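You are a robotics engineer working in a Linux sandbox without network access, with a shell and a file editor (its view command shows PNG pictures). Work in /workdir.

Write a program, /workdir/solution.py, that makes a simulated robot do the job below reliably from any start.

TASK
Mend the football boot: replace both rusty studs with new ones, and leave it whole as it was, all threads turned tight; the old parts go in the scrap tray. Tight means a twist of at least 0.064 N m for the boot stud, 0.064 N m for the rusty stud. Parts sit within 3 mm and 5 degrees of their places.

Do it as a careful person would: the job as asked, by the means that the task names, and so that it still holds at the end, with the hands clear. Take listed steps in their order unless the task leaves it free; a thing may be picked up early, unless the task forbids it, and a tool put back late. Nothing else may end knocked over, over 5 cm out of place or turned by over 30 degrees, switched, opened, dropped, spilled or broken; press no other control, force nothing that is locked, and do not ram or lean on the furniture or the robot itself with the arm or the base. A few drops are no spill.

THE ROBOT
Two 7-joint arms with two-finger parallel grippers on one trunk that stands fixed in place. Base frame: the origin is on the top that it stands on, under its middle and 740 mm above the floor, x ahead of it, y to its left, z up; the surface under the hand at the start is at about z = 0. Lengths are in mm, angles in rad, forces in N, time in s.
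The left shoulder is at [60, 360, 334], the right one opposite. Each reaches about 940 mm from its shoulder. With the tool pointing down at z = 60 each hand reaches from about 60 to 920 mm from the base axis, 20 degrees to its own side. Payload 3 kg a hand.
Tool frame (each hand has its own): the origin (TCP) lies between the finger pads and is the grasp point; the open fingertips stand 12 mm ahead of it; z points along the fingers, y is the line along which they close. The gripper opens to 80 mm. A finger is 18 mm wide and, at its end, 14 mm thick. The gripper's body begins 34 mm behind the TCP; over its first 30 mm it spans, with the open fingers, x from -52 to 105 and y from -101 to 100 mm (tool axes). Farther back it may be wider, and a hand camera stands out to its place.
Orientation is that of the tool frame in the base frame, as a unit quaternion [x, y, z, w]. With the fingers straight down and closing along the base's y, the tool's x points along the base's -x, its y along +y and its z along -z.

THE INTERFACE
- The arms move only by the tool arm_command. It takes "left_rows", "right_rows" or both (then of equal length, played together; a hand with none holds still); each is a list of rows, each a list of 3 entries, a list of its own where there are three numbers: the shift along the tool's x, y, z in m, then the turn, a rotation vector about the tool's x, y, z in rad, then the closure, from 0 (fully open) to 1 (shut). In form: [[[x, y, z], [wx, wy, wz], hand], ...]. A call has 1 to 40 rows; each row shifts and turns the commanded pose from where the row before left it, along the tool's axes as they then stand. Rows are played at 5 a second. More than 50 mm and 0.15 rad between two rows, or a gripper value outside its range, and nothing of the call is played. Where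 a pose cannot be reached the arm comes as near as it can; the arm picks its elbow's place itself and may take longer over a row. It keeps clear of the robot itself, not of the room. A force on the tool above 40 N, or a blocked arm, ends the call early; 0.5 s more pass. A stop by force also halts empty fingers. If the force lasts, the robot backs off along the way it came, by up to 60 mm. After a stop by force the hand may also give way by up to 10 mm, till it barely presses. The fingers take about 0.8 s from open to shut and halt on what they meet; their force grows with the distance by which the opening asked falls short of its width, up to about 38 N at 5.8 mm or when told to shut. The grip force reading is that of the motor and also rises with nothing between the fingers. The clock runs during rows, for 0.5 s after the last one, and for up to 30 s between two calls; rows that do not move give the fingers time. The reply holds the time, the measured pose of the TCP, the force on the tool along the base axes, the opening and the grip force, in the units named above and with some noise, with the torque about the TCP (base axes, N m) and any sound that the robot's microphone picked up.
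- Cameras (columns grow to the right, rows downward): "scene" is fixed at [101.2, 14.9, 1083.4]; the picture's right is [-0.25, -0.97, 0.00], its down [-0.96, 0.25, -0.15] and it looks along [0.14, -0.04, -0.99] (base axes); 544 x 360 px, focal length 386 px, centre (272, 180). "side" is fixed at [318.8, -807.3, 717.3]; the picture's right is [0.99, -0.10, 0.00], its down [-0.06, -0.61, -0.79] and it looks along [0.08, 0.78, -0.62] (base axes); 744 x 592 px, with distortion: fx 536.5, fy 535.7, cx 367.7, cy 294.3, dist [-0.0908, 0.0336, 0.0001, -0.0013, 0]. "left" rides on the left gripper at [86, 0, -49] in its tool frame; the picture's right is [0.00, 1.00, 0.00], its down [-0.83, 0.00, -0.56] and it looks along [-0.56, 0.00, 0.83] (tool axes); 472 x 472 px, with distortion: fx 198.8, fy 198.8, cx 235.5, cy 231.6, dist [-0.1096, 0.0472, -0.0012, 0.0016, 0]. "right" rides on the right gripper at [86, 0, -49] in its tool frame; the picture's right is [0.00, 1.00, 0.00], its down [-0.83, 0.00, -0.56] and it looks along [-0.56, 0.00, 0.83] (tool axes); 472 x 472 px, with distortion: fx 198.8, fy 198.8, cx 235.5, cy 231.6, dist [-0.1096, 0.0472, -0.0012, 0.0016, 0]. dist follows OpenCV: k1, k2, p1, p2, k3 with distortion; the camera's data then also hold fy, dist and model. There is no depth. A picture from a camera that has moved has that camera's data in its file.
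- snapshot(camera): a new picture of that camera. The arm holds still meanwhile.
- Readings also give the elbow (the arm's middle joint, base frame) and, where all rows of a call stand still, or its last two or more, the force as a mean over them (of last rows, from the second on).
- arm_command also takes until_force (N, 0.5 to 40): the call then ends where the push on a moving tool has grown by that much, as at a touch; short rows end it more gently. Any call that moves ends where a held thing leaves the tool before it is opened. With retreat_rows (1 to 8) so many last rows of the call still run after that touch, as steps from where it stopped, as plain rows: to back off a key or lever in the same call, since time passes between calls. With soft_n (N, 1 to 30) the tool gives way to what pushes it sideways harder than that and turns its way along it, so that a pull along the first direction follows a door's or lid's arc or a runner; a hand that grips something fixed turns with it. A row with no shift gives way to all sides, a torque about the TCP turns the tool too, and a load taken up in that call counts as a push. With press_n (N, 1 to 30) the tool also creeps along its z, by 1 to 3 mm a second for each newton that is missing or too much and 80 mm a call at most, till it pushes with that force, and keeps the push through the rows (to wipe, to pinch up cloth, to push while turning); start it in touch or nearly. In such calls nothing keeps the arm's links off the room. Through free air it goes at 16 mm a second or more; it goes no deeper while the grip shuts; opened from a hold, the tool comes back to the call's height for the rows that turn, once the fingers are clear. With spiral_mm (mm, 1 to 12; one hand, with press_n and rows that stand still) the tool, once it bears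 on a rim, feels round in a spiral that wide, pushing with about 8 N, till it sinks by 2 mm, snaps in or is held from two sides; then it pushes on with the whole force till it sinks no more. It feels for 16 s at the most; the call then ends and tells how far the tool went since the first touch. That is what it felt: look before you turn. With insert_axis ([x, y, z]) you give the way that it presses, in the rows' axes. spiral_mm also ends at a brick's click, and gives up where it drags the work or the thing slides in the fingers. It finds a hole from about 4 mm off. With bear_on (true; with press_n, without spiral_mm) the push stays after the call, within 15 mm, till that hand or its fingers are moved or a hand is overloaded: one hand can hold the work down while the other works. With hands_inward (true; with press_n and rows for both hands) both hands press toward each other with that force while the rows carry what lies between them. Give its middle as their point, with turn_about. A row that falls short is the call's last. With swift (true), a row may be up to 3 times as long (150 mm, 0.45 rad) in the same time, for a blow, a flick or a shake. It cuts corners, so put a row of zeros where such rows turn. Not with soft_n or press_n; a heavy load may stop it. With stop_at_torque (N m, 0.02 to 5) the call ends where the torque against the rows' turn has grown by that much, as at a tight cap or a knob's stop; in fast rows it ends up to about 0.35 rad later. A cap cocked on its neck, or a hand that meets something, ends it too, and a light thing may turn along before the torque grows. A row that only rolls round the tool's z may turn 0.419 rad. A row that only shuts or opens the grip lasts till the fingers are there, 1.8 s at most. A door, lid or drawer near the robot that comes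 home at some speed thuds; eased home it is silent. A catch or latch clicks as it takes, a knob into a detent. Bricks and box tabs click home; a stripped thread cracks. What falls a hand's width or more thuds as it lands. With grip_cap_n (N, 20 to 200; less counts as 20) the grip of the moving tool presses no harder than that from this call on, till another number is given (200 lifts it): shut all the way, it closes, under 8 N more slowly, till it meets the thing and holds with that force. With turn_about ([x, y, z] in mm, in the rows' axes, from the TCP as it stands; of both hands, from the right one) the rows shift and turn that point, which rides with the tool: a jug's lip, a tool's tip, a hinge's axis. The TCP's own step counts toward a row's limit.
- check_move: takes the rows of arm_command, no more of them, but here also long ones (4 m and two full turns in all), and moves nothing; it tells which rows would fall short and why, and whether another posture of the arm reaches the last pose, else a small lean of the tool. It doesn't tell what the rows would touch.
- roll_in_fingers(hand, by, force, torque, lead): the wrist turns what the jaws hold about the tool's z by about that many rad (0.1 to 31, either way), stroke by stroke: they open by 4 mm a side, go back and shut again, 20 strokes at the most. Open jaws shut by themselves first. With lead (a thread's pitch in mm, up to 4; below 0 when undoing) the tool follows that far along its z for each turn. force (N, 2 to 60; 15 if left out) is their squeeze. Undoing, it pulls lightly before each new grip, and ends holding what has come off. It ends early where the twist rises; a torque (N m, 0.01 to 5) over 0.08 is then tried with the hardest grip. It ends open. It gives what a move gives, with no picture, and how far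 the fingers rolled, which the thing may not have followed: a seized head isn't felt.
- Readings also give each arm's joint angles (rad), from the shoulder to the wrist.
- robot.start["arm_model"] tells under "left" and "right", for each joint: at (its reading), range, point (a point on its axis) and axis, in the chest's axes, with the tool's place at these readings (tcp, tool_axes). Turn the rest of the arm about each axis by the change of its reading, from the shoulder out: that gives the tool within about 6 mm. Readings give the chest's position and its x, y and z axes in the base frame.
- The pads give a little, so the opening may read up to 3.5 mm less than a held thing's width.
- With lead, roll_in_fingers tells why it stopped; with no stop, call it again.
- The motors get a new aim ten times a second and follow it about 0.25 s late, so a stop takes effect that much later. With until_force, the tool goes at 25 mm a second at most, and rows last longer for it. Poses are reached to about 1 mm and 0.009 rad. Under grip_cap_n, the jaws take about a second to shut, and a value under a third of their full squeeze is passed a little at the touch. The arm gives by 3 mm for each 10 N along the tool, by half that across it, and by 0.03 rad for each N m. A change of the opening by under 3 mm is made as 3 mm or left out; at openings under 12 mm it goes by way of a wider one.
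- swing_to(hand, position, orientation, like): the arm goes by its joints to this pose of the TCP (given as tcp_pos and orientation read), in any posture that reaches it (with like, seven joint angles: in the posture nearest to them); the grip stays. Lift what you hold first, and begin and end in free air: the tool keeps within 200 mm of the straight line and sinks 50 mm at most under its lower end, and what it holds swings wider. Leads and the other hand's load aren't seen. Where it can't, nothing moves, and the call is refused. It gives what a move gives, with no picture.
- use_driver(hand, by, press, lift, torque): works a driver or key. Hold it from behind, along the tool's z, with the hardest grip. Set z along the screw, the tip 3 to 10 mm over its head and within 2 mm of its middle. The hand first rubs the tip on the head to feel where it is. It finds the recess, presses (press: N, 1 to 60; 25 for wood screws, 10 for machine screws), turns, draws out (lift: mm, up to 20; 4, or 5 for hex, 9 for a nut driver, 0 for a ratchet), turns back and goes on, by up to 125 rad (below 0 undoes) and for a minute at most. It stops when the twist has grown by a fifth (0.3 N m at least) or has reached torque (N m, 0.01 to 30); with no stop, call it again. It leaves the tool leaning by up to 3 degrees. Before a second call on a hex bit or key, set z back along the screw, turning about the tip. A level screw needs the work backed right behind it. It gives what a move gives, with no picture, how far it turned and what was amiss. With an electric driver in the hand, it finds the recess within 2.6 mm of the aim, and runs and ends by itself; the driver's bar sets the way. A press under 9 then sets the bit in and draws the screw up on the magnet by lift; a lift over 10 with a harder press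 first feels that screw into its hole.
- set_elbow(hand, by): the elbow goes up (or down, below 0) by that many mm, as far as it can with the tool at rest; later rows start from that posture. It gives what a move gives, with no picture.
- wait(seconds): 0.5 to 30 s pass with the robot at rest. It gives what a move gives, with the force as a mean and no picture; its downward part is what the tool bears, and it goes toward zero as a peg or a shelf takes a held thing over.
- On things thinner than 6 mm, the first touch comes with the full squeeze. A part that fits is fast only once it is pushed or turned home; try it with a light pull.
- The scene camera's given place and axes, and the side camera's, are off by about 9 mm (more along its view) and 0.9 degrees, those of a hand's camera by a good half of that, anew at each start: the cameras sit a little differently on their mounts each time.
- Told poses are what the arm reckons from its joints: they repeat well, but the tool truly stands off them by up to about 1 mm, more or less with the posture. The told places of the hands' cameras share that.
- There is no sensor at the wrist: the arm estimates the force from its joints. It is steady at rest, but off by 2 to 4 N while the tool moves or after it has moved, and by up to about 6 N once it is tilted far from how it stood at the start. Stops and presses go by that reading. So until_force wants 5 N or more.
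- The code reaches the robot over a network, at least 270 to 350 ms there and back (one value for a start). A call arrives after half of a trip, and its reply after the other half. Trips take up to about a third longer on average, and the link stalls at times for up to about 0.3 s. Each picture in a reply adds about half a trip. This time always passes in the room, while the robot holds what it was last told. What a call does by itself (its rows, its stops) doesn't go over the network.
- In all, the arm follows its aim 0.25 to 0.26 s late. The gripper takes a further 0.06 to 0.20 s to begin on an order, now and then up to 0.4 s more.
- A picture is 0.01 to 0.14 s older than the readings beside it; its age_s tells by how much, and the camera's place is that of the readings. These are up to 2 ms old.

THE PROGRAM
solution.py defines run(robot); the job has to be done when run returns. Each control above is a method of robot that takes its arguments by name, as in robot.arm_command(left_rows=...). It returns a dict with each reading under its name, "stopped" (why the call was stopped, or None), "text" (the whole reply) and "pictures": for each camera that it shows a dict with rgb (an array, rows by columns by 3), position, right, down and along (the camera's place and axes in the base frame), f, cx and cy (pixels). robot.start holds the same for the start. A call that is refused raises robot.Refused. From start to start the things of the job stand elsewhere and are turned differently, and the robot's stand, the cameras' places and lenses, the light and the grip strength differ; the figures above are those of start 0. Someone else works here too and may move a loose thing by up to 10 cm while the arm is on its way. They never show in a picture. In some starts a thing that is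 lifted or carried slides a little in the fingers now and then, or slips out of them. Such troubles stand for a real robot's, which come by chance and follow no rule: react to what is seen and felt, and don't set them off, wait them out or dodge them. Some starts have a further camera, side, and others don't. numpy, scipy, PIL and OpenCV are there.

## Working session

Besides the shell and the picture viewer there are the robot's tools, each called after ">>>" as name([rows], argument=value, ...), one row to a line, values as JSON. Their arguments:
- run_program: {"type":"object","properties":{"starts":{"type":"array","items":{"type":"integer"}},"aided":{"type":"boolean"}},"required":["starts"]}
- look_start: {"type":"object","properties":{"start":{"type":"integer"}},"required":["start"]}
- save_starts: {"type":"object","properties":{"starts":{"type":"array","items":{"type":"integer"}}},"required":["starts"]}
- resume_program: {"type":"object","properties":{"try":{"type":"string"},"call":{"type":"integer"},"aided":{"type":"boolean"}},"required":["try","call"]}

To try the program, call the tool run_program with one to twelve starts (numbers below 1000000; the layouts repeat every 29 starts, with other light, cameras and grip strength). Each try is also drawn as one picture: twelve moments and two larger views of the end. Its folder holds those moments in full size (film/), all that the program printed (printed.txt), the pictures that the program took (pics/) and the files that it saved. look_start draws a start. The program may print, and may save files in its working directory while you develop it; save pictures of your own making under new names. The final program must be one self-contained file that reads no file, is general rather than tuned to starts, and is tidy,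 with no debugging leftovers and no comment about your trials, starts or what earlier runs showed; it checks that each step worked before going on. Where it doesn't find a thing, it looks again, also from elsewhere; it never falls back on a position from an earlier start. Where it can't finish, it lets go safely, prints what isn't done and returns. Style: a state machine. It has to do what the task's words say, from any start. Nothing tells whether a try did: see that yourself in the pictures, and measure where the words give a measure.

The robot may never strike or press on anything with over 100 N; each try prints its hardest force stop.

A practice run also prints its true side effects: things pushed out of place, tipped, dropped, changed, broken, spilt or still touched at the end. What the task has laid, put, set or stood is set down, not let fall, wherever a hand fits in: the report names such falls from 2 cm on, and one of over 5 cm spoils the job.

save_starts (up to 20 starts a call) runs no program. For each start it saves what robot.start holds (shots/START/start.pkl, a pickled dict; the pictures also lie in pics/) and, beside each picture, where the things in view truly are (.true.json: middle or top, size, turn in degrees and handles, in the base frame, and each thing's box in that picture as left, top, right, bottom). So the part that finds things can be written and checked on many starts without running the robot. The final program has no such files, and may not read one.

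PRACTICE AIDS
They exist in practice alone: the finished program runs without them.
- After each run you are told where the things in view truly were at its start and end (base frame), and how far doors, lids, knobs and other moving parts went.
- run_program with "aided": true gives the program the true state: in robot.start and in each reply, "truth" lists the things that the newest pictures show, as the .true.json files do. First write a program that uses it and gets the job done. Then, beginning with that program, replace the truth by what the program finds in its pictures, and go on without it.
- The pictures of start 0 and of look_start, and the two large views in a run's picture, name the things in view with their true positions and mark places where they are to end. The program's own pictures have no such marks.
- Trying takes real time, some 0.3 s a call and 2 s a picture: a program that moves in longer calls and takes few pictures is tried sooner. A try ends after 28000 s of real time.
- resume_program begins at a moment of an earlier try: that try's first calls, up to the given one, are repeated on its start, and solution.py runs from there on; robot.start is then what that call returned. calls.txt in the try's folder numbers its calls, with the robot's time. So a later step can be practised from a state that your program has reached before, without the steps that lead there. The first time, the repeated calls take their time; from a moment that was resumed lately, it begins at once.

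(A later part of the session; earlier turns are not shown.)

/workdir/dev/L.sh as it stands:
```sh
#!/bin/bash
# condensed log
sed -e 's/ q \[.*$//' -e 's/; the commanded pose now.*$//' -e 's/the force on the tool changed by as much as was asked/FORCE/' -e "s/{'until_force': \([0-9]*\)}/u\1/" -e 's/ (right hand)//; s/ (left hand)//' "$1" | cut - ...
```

```bash
cd /workdir; dev/L.sh runs/034_start30/log.txt 250| awk '/\[4[0-9]\]/{f=1} f' | head -45; grep "swing" runs/034_start30/log.txt | tail -2 | cut -c1-200; echo; dev/L.sh runs/034_start33/log.txt 330 | awk '/\[11[6-9]\]/{f=1} f' | head -24
```

```text
[40] snap right
  before lowering: held mid [0.  0.  5.5] [ 0.  0. -1.] true [-0.5  0.1  5.1] [-0.24  0.   -0.97] w 15.1
[41] t249 arm_c r 10 u8 -> [264.3, 345.8, 33.0] w 15.1 F [-1.6, -0.7, 0.5] 
[42] t254 arm_c r 20 u6 -> [264.0, 345.8, 21.3] w 15.1 F [-1.7, -1.4, 0.7]  stopped in row 17: FORCE
[43] t256 arm_c r 8 u6 -> [264.4, 345.8, 21.3] w 15.1 F [-3.0, 0.5, 0.4]  stopped in row 5: FORCE
[44] t257 arm_c r 1  -> [264.3, 345.8, 21.3] w 26.2 F [-1.4, -0.5, 0.3] 
[45] t261 arm_c r 16 u15 -> [263.8, 345.5, 82.3] w 26.2 F [-1.1, 0.8, -1.6] 
## choose call 45 t261
## unscrew call 45 t261
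[46] t268 swing r   -> [268.0, 284.0, 298.0] w 26.2 F [-0.7, 0.2, -1.7] dq 0.04
[47] t270 swing r   -> [173.5, 158.2, 300.5] w 26.2 F [0.3, 0.5, 0.0] dq 0.14
[49] t278 arm_c r 30 u10 -> [173.8, 157.9, 180.7] w 26.2 F [-0.6, -0.8, 1.5] 
  near r #0/6 c6.9 [174. 158. 157.] y0 t0 o26 n13
[50] t280 arm_c r 9  -> [173.8, 158.0, 180.6] w 26.2 F [-0.5, -0.8, -0.4] 
[51] snap right
[52] t285 arm_c r 16  -> [174.1, 157.8, 180.2] w 26.2 F [-0.6, -0.2, -0.9] 
[53] snap right
[54] t288 arm_c r 9  -> [174.1, 158.1, 181.9] w 26.2 F [-0.8, -0.4, -0.9] 
[55] t292 arm_c r 16 u8 -> [176.0, 158.1, 157.1] w 26.2 F [-1.0, 0.3, 1.5] 
[56] t365 roll_ r  {'force': 15, 'by': -25, 'lead': -0.4} -> [176.2, 158.3, 158.4] w 28.3 F [-2.3, -0.1, -1.3]  fingers rolled: -17.279 strokes: 7
[57] t366 arm_c r 1 u8 -> [176.0, 158.4, 157.4] w 28.3 F [-2.3, -0.1, -0.4] 
[58] t439 roll_ r  {'force': 15, 'by': -25, 'lead': -0.4} -> [175.9, 158.0, 159.7] w 25.2 F [0.3, -0.6, 0.0]  fingers rolled: -16.232 strokes: 6
[59] t440 arm_c r 2 u8 -> [176.3, 158.1, 157.2] w 25.2 F [-1.3, -0.2, 0.8] 
[60] t470 roll_ r  {'force': 15, 'by': -25, 'lead': -0.4} -> [176.3, 157.8, 162.2] w 15.4 F [-0.1, -0.1, -2.2]  fingers rolled: -6.283 strokes: 3 stopped: it has come off its thread and is still held
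[61] t472 arm_c r 1  -> [176.1, 157.9, 162.6] w 15.1 F [-0.8, -0.2, -1.6] 
[62] t477 arm_c r 36 u15 -> [174.0, 156.9, 247.5] w 15.1 F [-1.7, -1.0, -2.3]  right hand out of reach, approached as far as the arm can: row 24 (row 24: the arm would meet the other arm; short by 4.0 mm and 0.0 rad)
[63] t486 arm_c r 40 u15 -> [173.7, 156.7, 247.0] w 15.1 F [-0.6, -0.9, -0.8]  right hand out of reach, approached as far as the arm can: row 40 (row 40: the arm would meet the other arm; short by 4.0 mm and 0.0 rad)
[64] t487 arm_c r 12 u15 -> [173.7, 156.9, 246.8] w 15.1 F [-0.6, -0.9, -0.8]  right hand out of reach, approached as far as the arm can: row 1 (row 1: the arm would meet the other arm; short by 4.0 mm and 0.0 rad)
[65] check right hand would fall short: row 2, 3, 4, 5 (row 2: the arm would meet the other arm; short by 15.0 mm and 0.0 rad; no clear posture reaches the last pose from here; it does with the tool turned by [-
[66] check right hand would fall short: row 1, 2, 3, 4, 5 (row 1: the arm would meet the other arm; short by 3.0 mm and 0.0 rad; no clear posture reaches the last pose from here; it does with the tool turned by 
[67] check right hand would fall short: row 1, 2, 3, 4, 5 (row 1: the arm would meet the other arm; short by 3.0 mm and 0.0 rad; no clear posture reaches the last pose from here; it does with the tool turned by 
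[68] check right hand would fall short: row 1, 2, 3, 4, 5 (row 1: the arm would meet the other arm; short by 3.0 mm and 0.0 rad; no clear posture reaches the last pose from here; it does with the tool turned by 
[69] check right hand would fall short: row 2, 3, 4, 5 (row 2: the arm would meet the other arm; short by 18.0 mm and 0.0 rad; no clear posture reaches the last pose from here; it does with the tool turned by [-
[70] check right hand would fall short: row 2, 3, 4, 5 (row 2: the arm would meet the other arm; short by 13.0 mm and 0.0 rad; no clear posture reaches the last pose from here; it does with the tool turned by [-
[71] check right hand would fall short: row 2, 3, 4, 5 (row 2: the arm would meet the other arm; short by 9.0 mm and 0.0 rad; no clear posture reaches the last pose from here; it does with the tool turned by [-0
[72] check right hand would fall short: row 1, 2, 3, 4, 5 (row 1: the arm would meet the other arm; short by 6.0 mm and 0.0 rad; no clear posture reaches the last pose from here; it does with the tool turned by 
[73] check right hand would fall short: row 1, 2, 3, 4, 5 (row 1: the arm would meet the other arm; short by 6.0 mm and 0.0 rad; no clear posture reaches the last pose from here; it does with the tool turned by 
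[74] check right hand would fall short: row 1, 2, 3, 4, 5 (row 1: the arm would meet the other arm; short by 6.0 mm and 0.0 rad; no clear posture reaches the last pose from here; it does with the tool turned by 
[75] check right hand would fall short: row 2, 3, 4, 5 (row 2: the arm would meet the other arm; short by 17.0 mm and 0.0 rad; no clear posture reaches the last pose from here; it does with the tool turned by [-
[76] check right hand would fall short: row 2, 3, 4, 5 (row 2: the arm would meet the other arm; short by 7.0 mm and 0.0 rad; no clear posture reaches the last pose from here; it does with the tool turned by [-0
TROUBLE the right hand is caught on something
## recover call 76 t487
[77] t493 arm_c r 14 u15 -> [173.7, 156.9, 246.8] w 15.1 F [-0.6, -0.9, -0.8]  right hand out of reach, approached as far as the arm can: row 2 (row 2: the arm would meet the other arm; short by 5.0 mm and 0.0 rad)
[78] t494 arm_c r 13 u15 -> [173.7, 156.9, 246.8] w 15.1 F [-0.5, -1.0, -0.8]  right hand out of reach, approached as far as the arm can: row 1 (row 1: the arm would meet the other arm; short by 5.0 mm and 0.0 rad)
[79] check right hand would fall short: row 2, 3, 4, 5 (row 2: the arm would meet the other arm; short by 15.0 mm and 0.0 rad; no clear posture reaches the last pose from here; it does with the tool turned by [-
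[46] t268 swing r   -> [268.0, 284.0, 298.0] w 26.2 F [-0.7, 0.2, -1.7] dq 0.04 q [ 0.99  0.42  0.33  1.61 -0.22  1.11 -1.94]
[47] t270 swing r   -> [173.5, 158.2, 300.5] w 26.2 F [0.3, 0.5, 0.0] dq 0.14 q [ 1.34 -0.01 -0.01  2.16  0.08  1.01 -1.85]

[116] snap right
  held mid [0.  0.  5.5] [ 0.  0. -1.] true [-0.1  0.1  5.4] [ 0.02  0.01 -1.  ] w 15.0
  seat missing [277.9  26.5 143.2] turned -4.5
## insert call 116 t613
[117] t616 swing r   -> [226.6, 209.8, 281.6] w 15.0 F [0.4, -0.4, -1.7] dq 0.06 stops so far: 1, the hardest at 40 N
[119] t622 arm_c r 27 u10 -> [226.2, 209.0, 173.0] w 15.0 F [0.9, 0.3, -2.6]  stops so far: 1, the hardest at 40 N
  near r #0/3 c1.6 [226. 210. 161.] y30 t0 o27 n11
[120] snap right
  before lowering: held mid [0.  0.  5.5] [ 0.  0. -1.] true [-0.1 -0.1  5. ] [-0.   -0.01 -1.  ] w 15.0
[121] t624 arm_c r 1 u8 -> [225.9, 210.0, 173.4] w 15.0 F [-1.4, 0.9, -3.0]  stops so far: 1, the hardest at 40 N
[122] t628 arm_c r 21 u6 -> [225.9, 210.3, 160.8] w 15.0 F [-0.8, 0.2, -0.6]  stops so far: 1, the hardest at 40 N stopped in row 15: FORCE
[123] t630 arm_c r 8 u6 -> [226.1, 210.4, 160.7] w 15.0 F [0.2, 0.3, -0.5]  stops so far: 1, the hardest at 40 N stopped in row 4: FORCE
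[124] t635 arm_c r 3 {'press_n': 6, 'spiral_mm': 5, 'insert_axis': [-0.004381204831328616, 0.0009002475680812223, 0.9999899972492434]} -> [226.5, 208.2, 159.4] w 15.0 F [-0.3, -1.5, -3.3]  the right tool went since the first touch: [0.3, -2.3, -1.5] stops so far: 1, the hardest at 40 N stopped in row 3: it sank and bears again, 
[125] t636 arm_c r 1  -> [226.5, 208.2, 159.3] w 26.9 F [-0.5, -1.2, -3.9]  stops so far: 1, the hardest at 40 N
[126] t644 arm_c r 31 u15 -> [225.8, 209.7, 281.6] w 26.9 F [-2.0, 2.5, -2.2]  stops so far: 1, the hardest at 40 N
## choose call 126 t644
## tighten call 126 t644
TROUBLE there is no way to get there
## recover call 126 t644
## choose call 126 t644
## tighten call 126 t644
TROUBLE there is no way to get there
## recover call 126 t644
## choose call 126 t644
```

```bash
cd /workdir; sed -i 's/^sed -e/sed -e "s,stops so far: [0-9]*. the hardest at [0-9]* N,," -e/' dev/L.sh; dev/L.sh runs/034_start33/log.txt 260 | grep -n "40 N\|^##\|^  \|stopped" | grep -v "FORCE\|choose" | head -44; grep -n -B6 -m1 "stops so far" runs/034_start33/log.txt | cut -c1-330
```

```text
1:## survey call 0 t0
4:  near r #0/3 c0.1 [ 384. -260.  331.] y180 t34 o80 n1
7:  near r #0/3 c0.1 [ 214. -100.  331.] y180 t34 o80 n1
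10:  near r #0/3 c0.2 [494. -60. 331.] y180 t34 o80 n1
14:  near l #0/3 c0.2 [384. 260. 331.] y180 t34 o80 n1
17:  near l #0/3 c0.1 [214. 100. 331.] y180 t34 o80 n1
20:  near l #0/3 c0.2 [494.  60. 331.] y180 t34 o80 n1
22:  seats [('rusty', [273.1, 26.4, 143.2]), ('rusty', [220.5, 207.6, 143.2])] spots [[232.0, -206.0, 8.0], [354.0, -90.0, 8.0], [190.0, 191.0, 20.0], [479.0, 304.0, 8.0]] {'right': array([-1.55, -4.02, 10.71, -0.  ]), 'left': array([-4.85,  2.36, 10.26, -0.01])}
24:## unscrew call 14 t22
30:  near r #0/3 c2.4 [273.  26. 157.] y-105 t0 o26 n6
41:[31] t241 roll_ r  {'force': 15, 'by': -25, 'lead': -0.4} -> [276.1, 26.1, 162.1] w 15.3 F [-0.2, -0.2, -4.4]  fingers rolled: -9.425 strokes: 4 stopped: it has come off its thread and is still held
45:  held mid [0.  0.  5.5] [ 0.  0. -1.] true [-0.6  0.   3.4] [ 0. -0. -1.] w 15.0
46:  seat missing [277.9  26.5 143.2] turned -40.7
47:## discard call 34 t246
50:  near r #0/3 c0.9 [428. 335.  22.] y-90 t0 o26 n6
53:  before lowering: held mid [0.  0.  5.5] [ 0.  0. -1.] true [-0.9  0.3  3.1] [-0. -0. -1.] w 15.0
60:## unscrew call 44 t269
63:  near r #0/3 c3.9 [221. 208. 157.] y0 t0 o26 n6
74:[58] t472 roll_ r  {'force': 15, 'by': -25, 'lead': -0.4} -> [226.5, 209.0, 162.7] w 15.3 F [-2.8, 0.0, -3.1]  fingers rolled: -9.425 strokes: 4 stopped: it has come off its thread and is still held
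78:  held mid [0.  0.  5.5] [ 0.  0. -1.] true [-0.9  0.4  3.4] [-0.01 -0.02 -1.  ] w 15.0
79:  seat missing [226.4 209.9 143.2] turned -39.8
80:## discard call 61 t477
84:  near r #0/3 c1.5 [419. 280.  22.] y-90 t0 o26 n6
87:  before lowering: held mid [0.  0.  5.5] [ 0.  0. -1.] true [-0.2 -0.   3.4] [-0.01 -0.01 -1.  ] w 15.0
94:## pick call 72 t501
101:  near l #0/3 c0.2 [ 276. -231.   63.] y150 t30 o30 n2
103:  fit 0.85 [ 234. -204.    8.] ax [ 0.7 -0.7  0. ]  err [-2.3  0.3  0. ] tool [ 1.9 -0.9  1.1] ang 1
107:  near l #0/3 c0.2 [ 354. -140.   63.] y90 t30 o30 n4
109:  fit 0.89 [355. -87.   8.] ax [1.  0.1 0. ]  err [-1.1  1.1  0. ] tool [ 1.  -1.1  0.6] ang 1
113:  near l #0/2 c0.6 [ 236. -206.   15.] y-43 t-12 o30 n8
115:  fit 0.75 [ 231. -201.    8.] ax [-0.8  0.6  0. ]  err [-4.7  2.5  0. ] tool [-5.   1.3  1.1] ang 6
120:  held mid [-2.6  0.   6.9] [ 0.98 -0.   -0.22] true [-1.3  0.7  6.8] [ 0.98 -0.01 -0.22] w 17.0
121:## insert call 94 t547
125:  near l #0/3 c1.8 [281.  21. 160.] y119 t77 o27 n5
127:  before lowering: held mid [-2.6  0.   6.9] [ 0.98 -0.   -0.22] true [-0.6 -0.5  6.7] [ 0.98 -0.   -0.22] w 17.0
129:[101] t562 arm_c l 20 u6 -> [279.4, 20.4, 158.7] w 17.0 F [0.0, 0.8, -1.3]   stopped in row 15: the force on the tool passed its limit at 40 N (the readings are from after the stop); the commanded pose is now the measured one
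131:[103] t568 arm_c l 3 {'press_n': 6, 'spiral_mm': 5, 'insert_axis': [-0.976813256876975, 0.007626981446208436, 0.2139572161517722]} -> [279.5, 20.6, 157.0] w 17.0 F [-0.3, -0.2, 0.3]  the left tool went since the first touch: [0.0, 0.0, 0.0]  stopped in row 3: 
135:## unscrew call 105 t572
141:  near r #0/6 c13.1 [278.  27. 159.] y-15 t0 o26 n6
143:[113] t608 roll_ r  {'force': 15, 'by': -25, 'lead': -0.4} -> [275.9, 26.1, 164.7] w 15.3 F [-1.1, 0.6, -0.8]   fingers rolled: -4.538 strokes: 2 stopped: it has come off its thread and is still held
147:  held mid [0.  0.  5.5] [ 0.  0. -1.] true [-0.1  0.1  5.4] [ 0.02  0.01 -1.  ] w 15.0
148:  seat missing [277.9  26.5 143.2] turned -4.5
149:## insert call 116 t613
152:  near r #0/3 c1.6 [226. 210. 161.] y30 t0 o27 n11
123-[96] t554 swing l   -> [281.2, 16.2, 206.5] w 17.0 F [2.0, 0.3, -0.3] dq 0.02 q [ 0.93  0.64  0.1   1.69 -0.06  2.17  0.01]
124-[98] t556 arm_c l 9 {'until_force': 10} -> [280.7, 20.7, 172.0] w 17.0 F [2.3, 0.5, 1.3] 
125-  near l #0/3 c1.8 [281.  21. 160.] y119 t77 o27 n5
126-[99] snap left
127-  before lowering: held mid [-2.6  0.   6.9] [ 0.98 -0.   -0.22] true [-0.6 -0.5  6.7] [ 0.98 -0.   -0.22] w 17.0
128-[100] t558 arm_c l 1 {'until_force': 8} -> [280.8, 21.3, 171.4] w 17.0 F [1.8, 1.6, -0.2] 
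129:[101] t562 arm_c l 20 {'until_force': 6} -> [279.4, 20.4, 158.7] w 17.0 F [0.0, 0.8, -1.3]  stops so far: 1, the hardest at 40 N stopped in row 15 (left hand): the force on the tool passed its limit at 40 N (the readings are from after the stop); the commanded pose is now the measured one
```

```bash
cd /workdir; dev/L.sh runs/034_start36/log.txt 200 | grep "^##\|^  \|check\|REFUS\|reach" | grep -v "choose" | sed -n 18,62p; echo; dev/L.sh runs/034_start45/log.txt 250 | grep "^##\|^  \|check\|REFUS\|reach" | grep -v "choose" | sed -n 7,20p
```

```text
  held mid [0.  0.  5.5] [ 0.  0. -1.] true [ 0.  -0.6  3.9] [-0.02 -0.01 -1.  ] w 14.9
  seat missing [225.8 110.5 143.2] turned -39.8
## discard call 62 t470
  near r #0/3 c2.1 [247. 228.  22.] y-60 t0 o26 n10
  before lowering: held mid [0.  0.  5.5] [ 0.  0. -1.] true [ 0.9 -0.5  3.1] [-0.12 -0.07 -0.99] w 14.9
## pick call 73 t500
  near l #0/3 c0.2 [ 271. -290.   63.] y150 t30 o30 n2
  fit 0.00 [ 228. -265.    8.] ax [1. 0. 0.]  err [-12.3 -88.    0. ] tool [-28.8 -82.4 -16.9] ang 68
  fit 0.68 [ 238. -176.    8.] ax [-0.3  1.   0. ]  err [-1.6  1.4  0. ] tool [1.8 0.4 1. ] ang 4
  near r #0/3 c0.2 [373.  45.  63.] y-150 t30 o30 n3
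  fit 0.90 [332.  22.   8.] ax [ 0.8 -0.6  0. ]  err [-1.  0.  0.] tool [0.8 0.5 0.4] ang 1
  fit 0.13 [289. -68.   8.] ax [0.6 0.8 0. ]  err [-43.6 -90.    0. ] tool [ 71.2 -56.5  41.6] ang 89
  near l #0/9 c3.6 [ 238. -176.   16.] y-72 t-19 o30 n9
  fit 0.23 [ 236. -169.    8.] ax [ 0.3 -1.   0. ]  err [-3.6  8.3  0. ] tool [-8.5  0.8  3. ] ang 6
  near l #0/3 c0.5 [ 282. -201.   63.] y150 t30 o30 n3
  fit 0.88 [ 238. -176.    8.] ax [-0.4  0.9  0. ]  err [-1.7  0.8  0. ] tool [ 1.6 -0.2  0.9] ang 0
## pick call 104 t576
  near l #0/9 c3.9 [ 239. -177.   16.] y-71 t-20 o29 n10
  fit 0.25 [ 236. -169.    8.] ax [ 0.3 -0.9  0. ]  err [-4.1  8.1  0. ] tool [-8.5  1.2  3.1] ang 3
  near l #0/3 c0.5 [ 282. -201.   63.] y150 t30 o30 n3
  fit 0.88 [ 239. -176.    8.] ax [-0.4  0.9  0. ]  err [-1.4  0.9  0. ] tool [1.5 0.1 0.9] ang 1
## pick call 117 t626
  near l #0/9 c3.7 [ 239. -177.   16.] y-67 t-21 o28 n10
  fit 0.24 [ 234. -164.    8.] ax [-0.4  0.9  0. ]  err [-6.4 12.8  0. ] tool [-13.4   0.8   5. ] ang 4
  near l #0/3 c0.5 [ 282. -201.   63.] y150 t30 o30 n3
  fit 0.88 [ 238. -176.    8.] ax [-0.4  0.9  0. ]  err [-1.6  1.   0. ] tool [1.6 0.  1. ] ang 1
## pick call 132 t675
  near l #0/12 c4.0 [ 237. -177.   16.] y-64 t-19 o31 n10
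  fit 0.24 [ 236. -169.    8.] ax [ 0.4 -0.9  0. ]  err [-4.2  8.2  0. ] tool [-8.7  0.3  2.9] ang 1
  near l #0/3 c0.5 [ 282. -201.   63.] y150 t30 o30 n3
  fit 0.86 [ 239. -177.    8.] ax [-0.4  0.9  0. ]  err [-1.4  0.5  0. ] tool [ 1.3 -0.3  0.7] ang 0
## pick call 144 t719
  near l #0/9 c3.8 [ 239. -177.   16.] y-67 t-21 o28 n10
  fit 0.25 [ 234. -166.    8.] ax [-0.5  0.9  0. ]  err [-6.2 11.1  0. ] tool [-11.9   1.3   4.5] ang 5
  near l #0/3 c0.5 [ 282. -201.   63.] y150 t30 o30 n3
  fit 0.87 [ 238. -176.    8.] ax [-0.4  0.9  0. ]  err [-1.8  1.   0. ] tool [ 1.8 -0.1  1. ] ang 1
## pick call 158 t761
  near l #0/12 c4.0 [ 237. -177.   16.] y-64 t-19 o31 n10
  fit 0.24 [ 234. -166.    8.] ax [-0.5  0.9  0. ]  err [-6.1 11.2  0. ] tool [-12.    0.6   4.2] ang 6
  near l #0/3 c0.4 [ 281. -201.   63.] y150 t30 o30 n3
  fit 0.87 [ 238. -176.    8.] ax [-0.4  0.9  0. ]  err [-1.7  1.   0. ] tool [ 1.7 -0.   1. ] ang 1
  fit 0.07 [ 326. -227.   24.] ax [-1.   0.3  0. ]  err [ 86.  -49.6  16. ] tool [-77.9   0.  -63.6] ang 54
## pick call 170 t802
  near l #0/9 c4.0 [ 237. -177.   16.] y-64 t-19 o31 n10
  fit 0.23 [ 234. -164.    8.] ax [-0.4  0.9  0. ]  err [-6.5 13.   0. ] tool [-13.7   0.2   4.7] ang 0

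  near l #0/3 c0.2 [494.  60. 331.] y180 t34 o80 n1
  seats [('rusty', [221.7, 72.0, 143.2]), ('rusty', [271.9, -110.0, 143.2])] spots [[216.0, 141.0, 8.0], [282.0, 164.0, 8.0], [203.0, -119.0, 20.0], [305.0, -95.0, 20.0]] {'right': array([ 1.41, -1.56, -3.98, -0.  ]), 'left': array([ 2.43, -4.17,  7.
## unscrew call 14 t22
  near r #0/3 c2.9 [222.  72. 157.] y-90 t0 o26 n6
  held mid [0.  0.  5.5] [ 0.  0. -1.] true [0.2 0.5 4.2] [-0.01 -0.01 -1.  ] w 14.9
  seat missing [222.9  73.  143.2] turned -40.7
## discard call 35 t241
  near r #0/3 c1.4 [ 374. -203.   22.] y30 t0 o26 n7
  before lowering: held mid [0.  0.  5.5] [ 0.  0. -1.] true [0.8 0.7 3.4] [-0.06 -0.11 -0.99] w 14.9
## unscrew call 47 t267
## recover call 47 t267
## unscrew call 47 t267
## recover call 47 t267
## unscrew call 47 t267
```

```bash
cd /workdir; dev/L.sh runs/034_start57/log.txt 200 | grep "^##\|^  \|check\|REFUS\|reach\|TROU" | grep -v "choose" | sed -n 24,100p | cut -c1-150
```

```text
  near r #0/3 c0.1 [ 426. -249.   63.] y-150 t30 o30 n2
  fit 0.77 [ 385. -272.   12.] ax [ 0.  0. -1.]  err [-2.  -1.  -0.5] tool [1.7 0.2 1.6] ang 0
  near r #0/3 c0.1 [375. -10.  63.] y-150 t30 o30 n4
  fit 0.92 [332. -32.   8.] ax [-0.7 -0.8  0. ]  err [-1.8 -1.   0. ] tool [1.8 0.  1. ] ang 1
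  near l #0/12 c5.7 [ 387. -272.   20.] y-180 t-13 o28 n6
  fit 0.47 [ 405. -272.    8.] ax [ 0.9 -0.4  0. ]  err [17.8 -1.2 -5. ] tool [-16.2  -1.2   8.8] ang 90
  near r #0/3 c0.1 [ 428. -247.   67.] y-150 t30 o30 n2
  fit 0.75 [ 385. -272.   12.] ax [ 0.  0. -1.]  err [-1.9 -1.  -0.5] tool [1.6 0.1 1.5] ang 0
## pick call 100 t551
  near l #0/12 c5.7 [ 387. -271.   20.] y-180 t-7 o29 n6
  fit 0.49 [ 401. -271.    8.] ax [1.  0.3 0. ]  err [14.  0. -5.] tool [-13.2   0.    6.7] ang 90
  near r #0/3 c0.1 [ 428. -247.   67.] y-150 t30 o30 n2
  fit 0.74 [ 385. -272.   12.] ax [ 0.  0. -1.]  err [-2.  -1.2 -0.5] tool [1.8 0.  1.6] ang 0
## pick call 116 t591
  near l #0/12 c5.6 [ 387. -272.   19.] y-180 t-2 o28 n6
  fit 0.45 [ 399. -272.    8.] ax [ 1.  -0.1  0. ]  err [12.4 -0.6 -5. ] tool [-12.2  -0.6   5.5] ang 90
  near r #0/3 c0.1 [ 428. -247.   67.] y-150 t30 o30 n2
  fit 0.75 [ 385. -272.   12.] ax [ 0.  0. -1.]  err [-2.1 -1.1 -0.5] tool [1.8 0.1 1.6] ang 0
## pick call 132 t629
  near l #0/12 c5.7 [ 387. -272.   20.] y-180 t-10 o29 n6
  fit 0.48 [ 403. -272.    8.] ax [ 1.  -0.2  0. ]  err [15.5 -1.1 -5. ] tool [-14.5  -1.2   7.5] ang 90
  near r #0/3 c0.1 [ 428. -247.   67.] y-150 t30 o30 n2
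  fit 0.74 [ 385. -272.   12.] ax [ 0.  0. -1.]  err [-2.1 -1.1 -0.5] tool [1.8 0.1 1.6] ang 0
## pick call 148 t666
  near l #0/12 c5.6 [ 386. -273.   20.] y-1 t8 o29 n6
  fit 0.54 [ 376. -266.    8.] ax [-0. -1.  0.]  err [-10.6   4.6  -5. ] tool [-11.2  -4.5   3.5] ang 90
  near r #0/3 c0.1 [ 428. -247.   67.] y-150 t30 o30 n2
  fit 0.74 [ 385. -272.   12.] ax [ 0.  0. -1.]  err [-2.1 -1.1 -0.5] tool [1.8 0.1 1.6] ang 0
## pick call 164 t703
  near l #0/12 c5.6 [ 386. -273.   20.] y-1 t8 o29 n6
  fit 0.51 [ 379. -269.    8.] ax [0.5 0.9 0. ]  err [-7.9  2.2 -5. ] tool [-8.6 -2.1  3.9] ang 90
  near r #0/3 c0.1 [ 428. -247.   67.] y-150 t30 o30 n2
  fit 0.74 [ 385. -272.   12.] ax [ 0.  0. -1.]  err [-2.1 -1.1 -0.5] tool [1.8 0.  1.6] ang 0
## pick call 180 t739
  near l #0/12 c5.7 [ 387. -272.   20.] y-180 t-10 o29 n6
  fit 0.47 [ 402. -271.    8.] ax [0.9 0.4 0. ]  err [15.1  0.5 -5. ] tool [-14.    0.5   7.5] ang 90
  near r #0/3 c0.1 [ 428. -247.   67.] y-150 t30 o30 n2
  fit 0.75 [ 385. -272.   12.] ax [ 0.  0. -1.]  err [-2.  -1.2 -0.5] tool [ 1.8 -0.1  1.6] ang 0
## pick call 196 t776
  near l #0/12 c5.6 [ 387. -272.   20.] y-180 t-6 o28 n6
  fit 0.47 [ 401. -272.    8.] ax [ 1.  -0.2  0. ]  err [14.  -0.9 -5. ] tool [-13.4  -0.9   6.4] ang 90
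  near r #0/3 c0.1 [ 428. -247.   67.] y-150 t30 o30 n2
  fit 0.74 [ 385. -272.   12.] ax [ 0.  0. -1.]  err [-1.9 -1.  -0.5] tool [1.6 0.1 1.5] ang 0
## pick call 212 t813
  near l #0/12 c5.7 [ 388. -271.   20.] y-180 t-10 o29 n6
  fit 0.48 [ 403. -271.    8.] ax [0.9 0.3 0. ]  err [15.7  0.1 -5. ] tool [-14.6   0.1   7.5] ang 90
  near r #0/3 c0.1 [ 428. -247.   67.] y-150 t30 o30 n2
  fit 0.74 [ 385. -272.   12.] ax [ 0.  0. -1.]  err [-2.  -1.  -0.5] tool [1.7 0.2 1.6] ang 0
## pick call 228 t848
  near l #0/12 c5.7 [ 387. -272.   20.] y-180 t-10 o28 n6
  fit 0.49 [ 402. -271.    8.] ax [0.9 0.3 0. ]  err [15.1  0.5 -5. ] tool [-14.    0.5   7.4] ang 90
  near r #0/3 c0.1 [ 428. -247.   67.] y-150 t30 o30 n2
  fit 0.74 [ 385. -272.   12.] ax [ 0.  0. -1.]  err [-1.7 -0.9 -0.5] tool [1.4 0.  1.4] ang 0
## pick call 244 t884
  near l #0/12 c5.5 [ 386. -272.   20.] y-0 t10 o29 n6
  fit 0.51 [ 380. -268.    8.] ax [-0.5 -0.8  0. ]  err [-6.6  3.2 -5. ] tool [-7.4 -3.1  3.8] ang 90
  held mid [-2.1  0.   8. ] [-0.17  0.    0.99] true [-0.7  0.3  8.5] [-0.15  0.03  0.99] w 17.1
## set_down call 256 t914
  near l #0/3 c0.4 [560. 320.  20.] y15 t-28 o36 n5
  before lowering: held mid [-2.1  0.   8. ] [-0.17  0.    0.99] true [-1.4  0.2  8.3] [0.64 0.54 0.55] w 17.1
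## pick call 267 t938
  near r #0/3 c0.3 [510. 320.  63.] y0 t30 o30 n2
  fit 0.91 [568. 318.   8.] ax [-1.  -0.2  0. ]  err [-0.4 -1.6  0. ] tool [-0.4  1.6 -0.2] ang 0
  near l #0/1 c0.3 [564. 318.  15.] y-166 t-12 o30 n6
  fit 0.78 [568. 319.   8.] ax [1.  0.2 0. ]  err [ 0.3 -1.2  0. ] tool [-0.  -1.3  0. ] ang 1
  held mid [-2.8  0.   7.4] [ 0.98 -0.01 -0.21] true [-3.2  0.6  7.4] [-0.98  0.    0.2 ] w 16.9
## insert call 286 t977
  near l #0/3 c1.7 [278. -80. 160.] y117 t78 o27 n6
  before lowering: held mid [-2.8  0.   7.4] [ 0.98 -0.01 -0.21] true [-3.8  0.3  7.8] [ 0.98  0.01 -0.22] w 16.9
TROUBLE the stud does not go into its seat
## recover call 295 t1012
  held mid [-2.8  0.   7.4] [ 0.98 -0.01 -0.21] true [-3.2  0.2  5.7] [ 0.98  0.02 -0.21] w 15.1
## set_down call 298 t1022
  near l #0/3 c0.6 [560. 320.  17.] y165 t-12 o36 n6
  before lowering: held mid [-2.8  0.   7.4] [ 0.98 -0.01 -0.21] true [-3.   0.5  5.3] [ 0.59  0.79 -0.16] w 15.1
## pick call 308 t1045
  near l #0/3 c0.2 [603. 345.  63.] y-150 t30 o30 n2
```

```bash
cd /workdir; dev/L.sh runs/034_start58/log.txt 260 | grep "^##\|^  \|check\|REFUS\|reach\|TROU\|left the\|sound" | grep -v "choose" | sed -n 9,105p | cut -c1-220
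```

```text
## unscrew call 16 t23
  near r #0/6 c5.3 [277. -72. 157.] y165 t0 o26 n6
  held mid [0.  0.  5.5] [ 0.  0. -1.] true [-0.2  0.2  3.2] [-0.02  0.   -1.  ] w 14.9
  seat missing [276.  -74.2 143.2] turned -39.1
## discard call 36 t232
[37] t236 swing r   -> [308.7, 108.2, 290.8] w 0.0 F [0.7, 0.7, -0.2] dq 0.09 heard: thud, thud stopped: the held thing left the tool; the commanded pose is now the measured one
TROUBLE the right hand has lost its stud
## recover call 37 t236
## pick call 38 t238
  near r #0/3 c0.3 [ 384. -351.   63.] y180 t30 o30 n2
  fit 0.87 [ 337. -352.    8.] ax [-0.6  0.8  0. ]  err [-1.9  0.   0. ] tool [1.7 0.  1. ] ang 1
  fit 0.75 [ 305. -392.    8.] ax [-0.9  0.5  0. ]  err [-1.5 -0.9  0. ] tool [ 1.3 -0.9  0.8] ang 1
  near r #0/3 c2.2 [269. 209. 115.] y30 t0 o30 n5
  fit 0.22 [256. 222.   8.] ax [ 1. -0.  0.] rusty err [  -9.7  114.2 -142. ] tool [  49.4 -102.6  142.6] ang 90
  near l #0/3 c0.2 [ 315. -269.   79.] y120 t30 o30 n1
  fit 0.26 [ 292. -229.   28.] ax [ 0.  0. -1.]  err [-47.4 123.1  20.5] tool [122.9  20.7  47.6] ang 90
  near r #0/3 c0.9 [347. -60.  48.] y180 t45 o30 n4
  fit 0.10 [294. -63.   8.] ax [ 1.  -0.1  0. ]  err [  18.   -45.5 -142. ] tool [-112.7  -45.9   88. ] ang 90
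  near r #0/3 c0.8 [347. 148.  60.] y-150 t45 o30 n2
  fit 0.10 [303. 115.  20.] ax [-0.9  0.4  0. ]  err [  36.7    7.4 -130. ] tool [-116.8  -11.8   67.3] ang 90
  fit 0.32 [249. 242.  12.] ax [ 0.  0. -1.] rusty err [ -17.4  133.8 -137.5] tool [-133.6  124.7   60.9] ang 0
  near r #0/3 c0.1 [ 414. -279.   79.] y-150 t30 o30 n1
  fit 0.21 [ 367. -308.   28.] ax [ 0.  0. -1.]  err [28.1 43.8 20.5] tool [-29.8  23.9 -40.9] ang 90
  near r #0/3 c0.1 [ 378. -186.   79.] y-150 t30 o30 n4
  fit 0.00 [ 335. -207.    8.] ax [1. 0. 0.]  err [ -4.2 144.8   0. ] tool [-59.6 127.7 -33.5] ang 54
## search call 76 t311
  near r #0/3 c0.2 [244. 229. 183.] y-150 t30 o30 n1
  near r #0/3 c0.2 [ 384. -260.  331.] y180 t34 o80 n1
  near r #0/3 c0.1 [ 214. -100.  331.] y180 t34 o80 n1
  near r #0/3 c0.2 [494. -60. 331.] y180 t34 o80 n1
  near l #0/3 c0.2 [384. 260. 331.] y180 t34 o80 n1
  near l #0/3 c0.1 [214. 100. 331.] y180 t34 o80 n1
  near l #0/3 c0.2 [494.  60. 331.] y180 t34 o80 n1
  scrap [] spots [[336.0, -351.0, 8.0], [302.0, -391.0, 8.0], [356.0, 550.0, 8.0], [256.0, 246.0, 8.0], [293.0, 119.0, 20.0], [371.0, -304.0, 24.0]]
## pick call 95 t343
  near r #0/3 c0.1 [ 385. -351.   63.] y180 t30 o30 n2
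  fit 0.86 [ 337. -352.    8.] ax [-0.6  0.8  0. ]  err [-1.9  0.3  0. ] tool [1.7 0.3 1. ] ang 1
  fit 0.76 [ 305. -392.    8.] ax [-0.9  0.5  0. ]  err [-1.5 -0.7  0. ] tool [ 1.3 -0.7  0.8] ang 1
  near l #0/3 c0.2 [406. 550.  63.] y180 t30 o30 n4
  fit 0.87 [356. 553.   8.] ax [ 0.9 -0.4  0. ] rusty err [-1.6  0.9  0. ] tool [1.3 0.9 0.8] ang 31
  near l #0/3 c2.8 [355. 553.  13.] y157 t0 o28 n6
  fit 0.83 [356. 554.   8.] ax [ 0.9 -0.4  0. ] rusty err [-1.5  1.6  0. ] tool [2.  0.9 0. ] ang 31
  held mid [-1.2  0.   5.2] [-1.    0.01 -0.  ] true [-2.7  0.   4.8] [-0.82 -0.47  0.32] w 16.8
## discard call 121 t392
[123] swing_to REFUSED it found no way there; nothing moved
  near l #0/6 c4.8 [200. 206.  19.] y90 t0 o26 n10
  before lowering: held mid [-1.2  0.   5.2] [-1.    0.01 -0.  ] true [-3.5 -0.3  4.4] [-0.87 -0.38  0.32] w 16.8
## unscrew call 134 t424
  near r #0/6 c8.5 [224. 109. 157.] y0 t0 o26 n6
  held mid [0.  0.  5.5] [ 0.  0. -1.] true [-0.3  0.2  4.1] [-0.   -0.02 -1.  ] w 14.9
  seat missing [225.7 109.4 143.2] turned -39.8
## discard call 156 t644
  near r #0/6 c5.3 [224. 224.  22.] y-30 t0 o26 n11
  before lowering: held mid [0.  0.  5.5] [ 0.  0. -1.] true [-0.2 -0.4  6. ] [-0.01 -0.15 -0.99] w 14.9
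## pick call 168 t677
  near l #0/4 c1.1 [ 335. -349.   15.] y125 t-12 o30 n6
  fit 0.66 [ 341. -356.    8.] ax [ 0.5 -0.9  0. ]  err [ 2.1 -4.1  0. ] tool [-4.5 -0.7  1. ] ang 5
  held mid [-2.3  0.   6.9] [ 0.98 -0.   -0.2 ] true [-3.1  0.6  6.8] [ 0.98 -0.   -0.2 ] w 17.0
## insert call 180 t705
  near l #0/3 c1.7 [279. -80. 159.] y120 t78 o27 n6
  before lowering: held mid [-2.3  0.   6.9] [ 0.98 -0.   -0.2 ] true [-3.2 -0.1  6.5] [ 0.98  0.01 -0.21] w 17.0
TROUBLE the stud does not go into its seat
## recover call 189 t738
[216] t770 arm_c l 12 u15 -> [281.7, -76.9, 178.6] w 0.0 F [-2.0, -0.2, 1.4]  stopped in row 5: the held thing left the tool; the commanded pose is now the measured one
TROUBLE the left hand has lost its stud
## recover call 216 t770
## pick call 218 t775
  near r #0/3 c1.9 [233. 232. 113.] y30 t-20 o30 n4
  fit 0.31 [248. 258.   8.] ax [-1.   0.2  0. ] rusty err [23.2 33.8 -9. ] tool [ 38.  -17.4  -4. ] ang 90
  fit 0.67 [196. 199.  12.] ax [-1.  -0.2  0. ] rusty err [0.2 1.3 0. ] tool [ 0.8 -1.1 -0.3] ang 42
  fit 0.81 [222. 224.  12.] ax [-0.9 -0.5  0. ] rusty err [-2.9  0.2 -5. ] tool [-0.6 -1.6  5.5] ang 90
  near l #0/3 c0.8 [355. 119.  60.] y180 t45 o30 n2
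  fit 0.28 [294. 119.  20.] ax [-1.   0.2  0. ]  err [  69.  -105.1    3. ] tool [ -46.7 -105.3  -50.4] ang 90
  fit 0.40 [297. 119.  24.] ax [ 0.  0. -1.]  err [  71.5 -105.1    7.5] tool [ -45.3 -105.3  -55.4] ang 0
  fit 0.20 [252. 230.  12.] ax [ 0.  0. -1.] rusty err [27.   5.5 -4.5] tool [-22.3   5.5 -15.9] ang 0
  near r #0/3 c0.1 [ 414. -279.   79.] y-150 t30 o30 n1
  fit 0.21 [ 367. -308.   28.] ax [ 0.  0. -1.]  err [60.1 83.1 20.5] tool [-70.6  41.8 -64.8] ang 90
  near r #0/3 c0.8 [347. -54.  48.] y180 t45 o30 n4
  fit 0.10 [285. -62.   8.] ax [-0.2 -1.   0. ]  err [   8.9   12.  -146. ] tool [-109.    12.    97.6] ang 90
  near r #0/3 c0.1 [ 340. -225.   79.] y180 t30 o30 n1
  fit 0.26 [ 289. -230.   28.] ax [ 0.  0. -1.]  err [-17.9 160.6  20.5] tool [ 25.5 160.7  -8.8] ang 90
  near l #0/2 c1.2 [ 302. -390.   15.] y153 t-12 o30 n9
  fit 0.76 [ 308. -392.    8.] ax [ 0.9 -0.4  0. ]  err [ 0.7 -0.8  0. ] tool [-1.  -0.4  0.2] ang 4
  held mid [-2.   0.   7.1] [ 0.98  0.   -0.2 ] true [-2.1 -0.4  7.3] [ 0.98 -0.   -0.2 ] w 17.0
## insert call 261 t866
  held mid [-2.   0.   7.1] [ 0.98  0.   -0.2 ] true [-2.   0.3  6.2] [ 0.98  0.   -0.2 ] w 17.0
  held mid [-2.   0.   7.1] [ 0.98  0.   -0.2 ] true [-2.4 -0.4  7. ] [ 0.98 -0.   -0.19] w 16.8
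  held mid [-2.   0.   7.1] [ 0.98  0.   -0.2 ] true [-2.4 -0.   7.3] [ 0.98  0.   -0.21] w 16.8
TROUBLE there is no way to get there
## recover call 280 t897
## set_down call 280 t897
  near l #0/3 c0.7 [480. 400.  17.] y-165 t-12 o36 n6
  before lowering: held mid [-2.   0.   7.1] [ 0.98  0.   -0.2 ] true [-1.8  0.2  7.5] [ 0.98  0.   -0.2 ] w 16.8
## pick call 290 t920
  near l #0/3 c0.2 [530. 400.  63.] y180 t30 o30 n2
  fit 0.87 [482. 400.   8.] ax [-1.  -0.3  0. ]  err [-1.1  0.2  0. ] tool [1.  0.2 0.5] ang 1
  near l #0/1 c0.3 [479. 399.  15.] y-164 t-12 o30 n6
```

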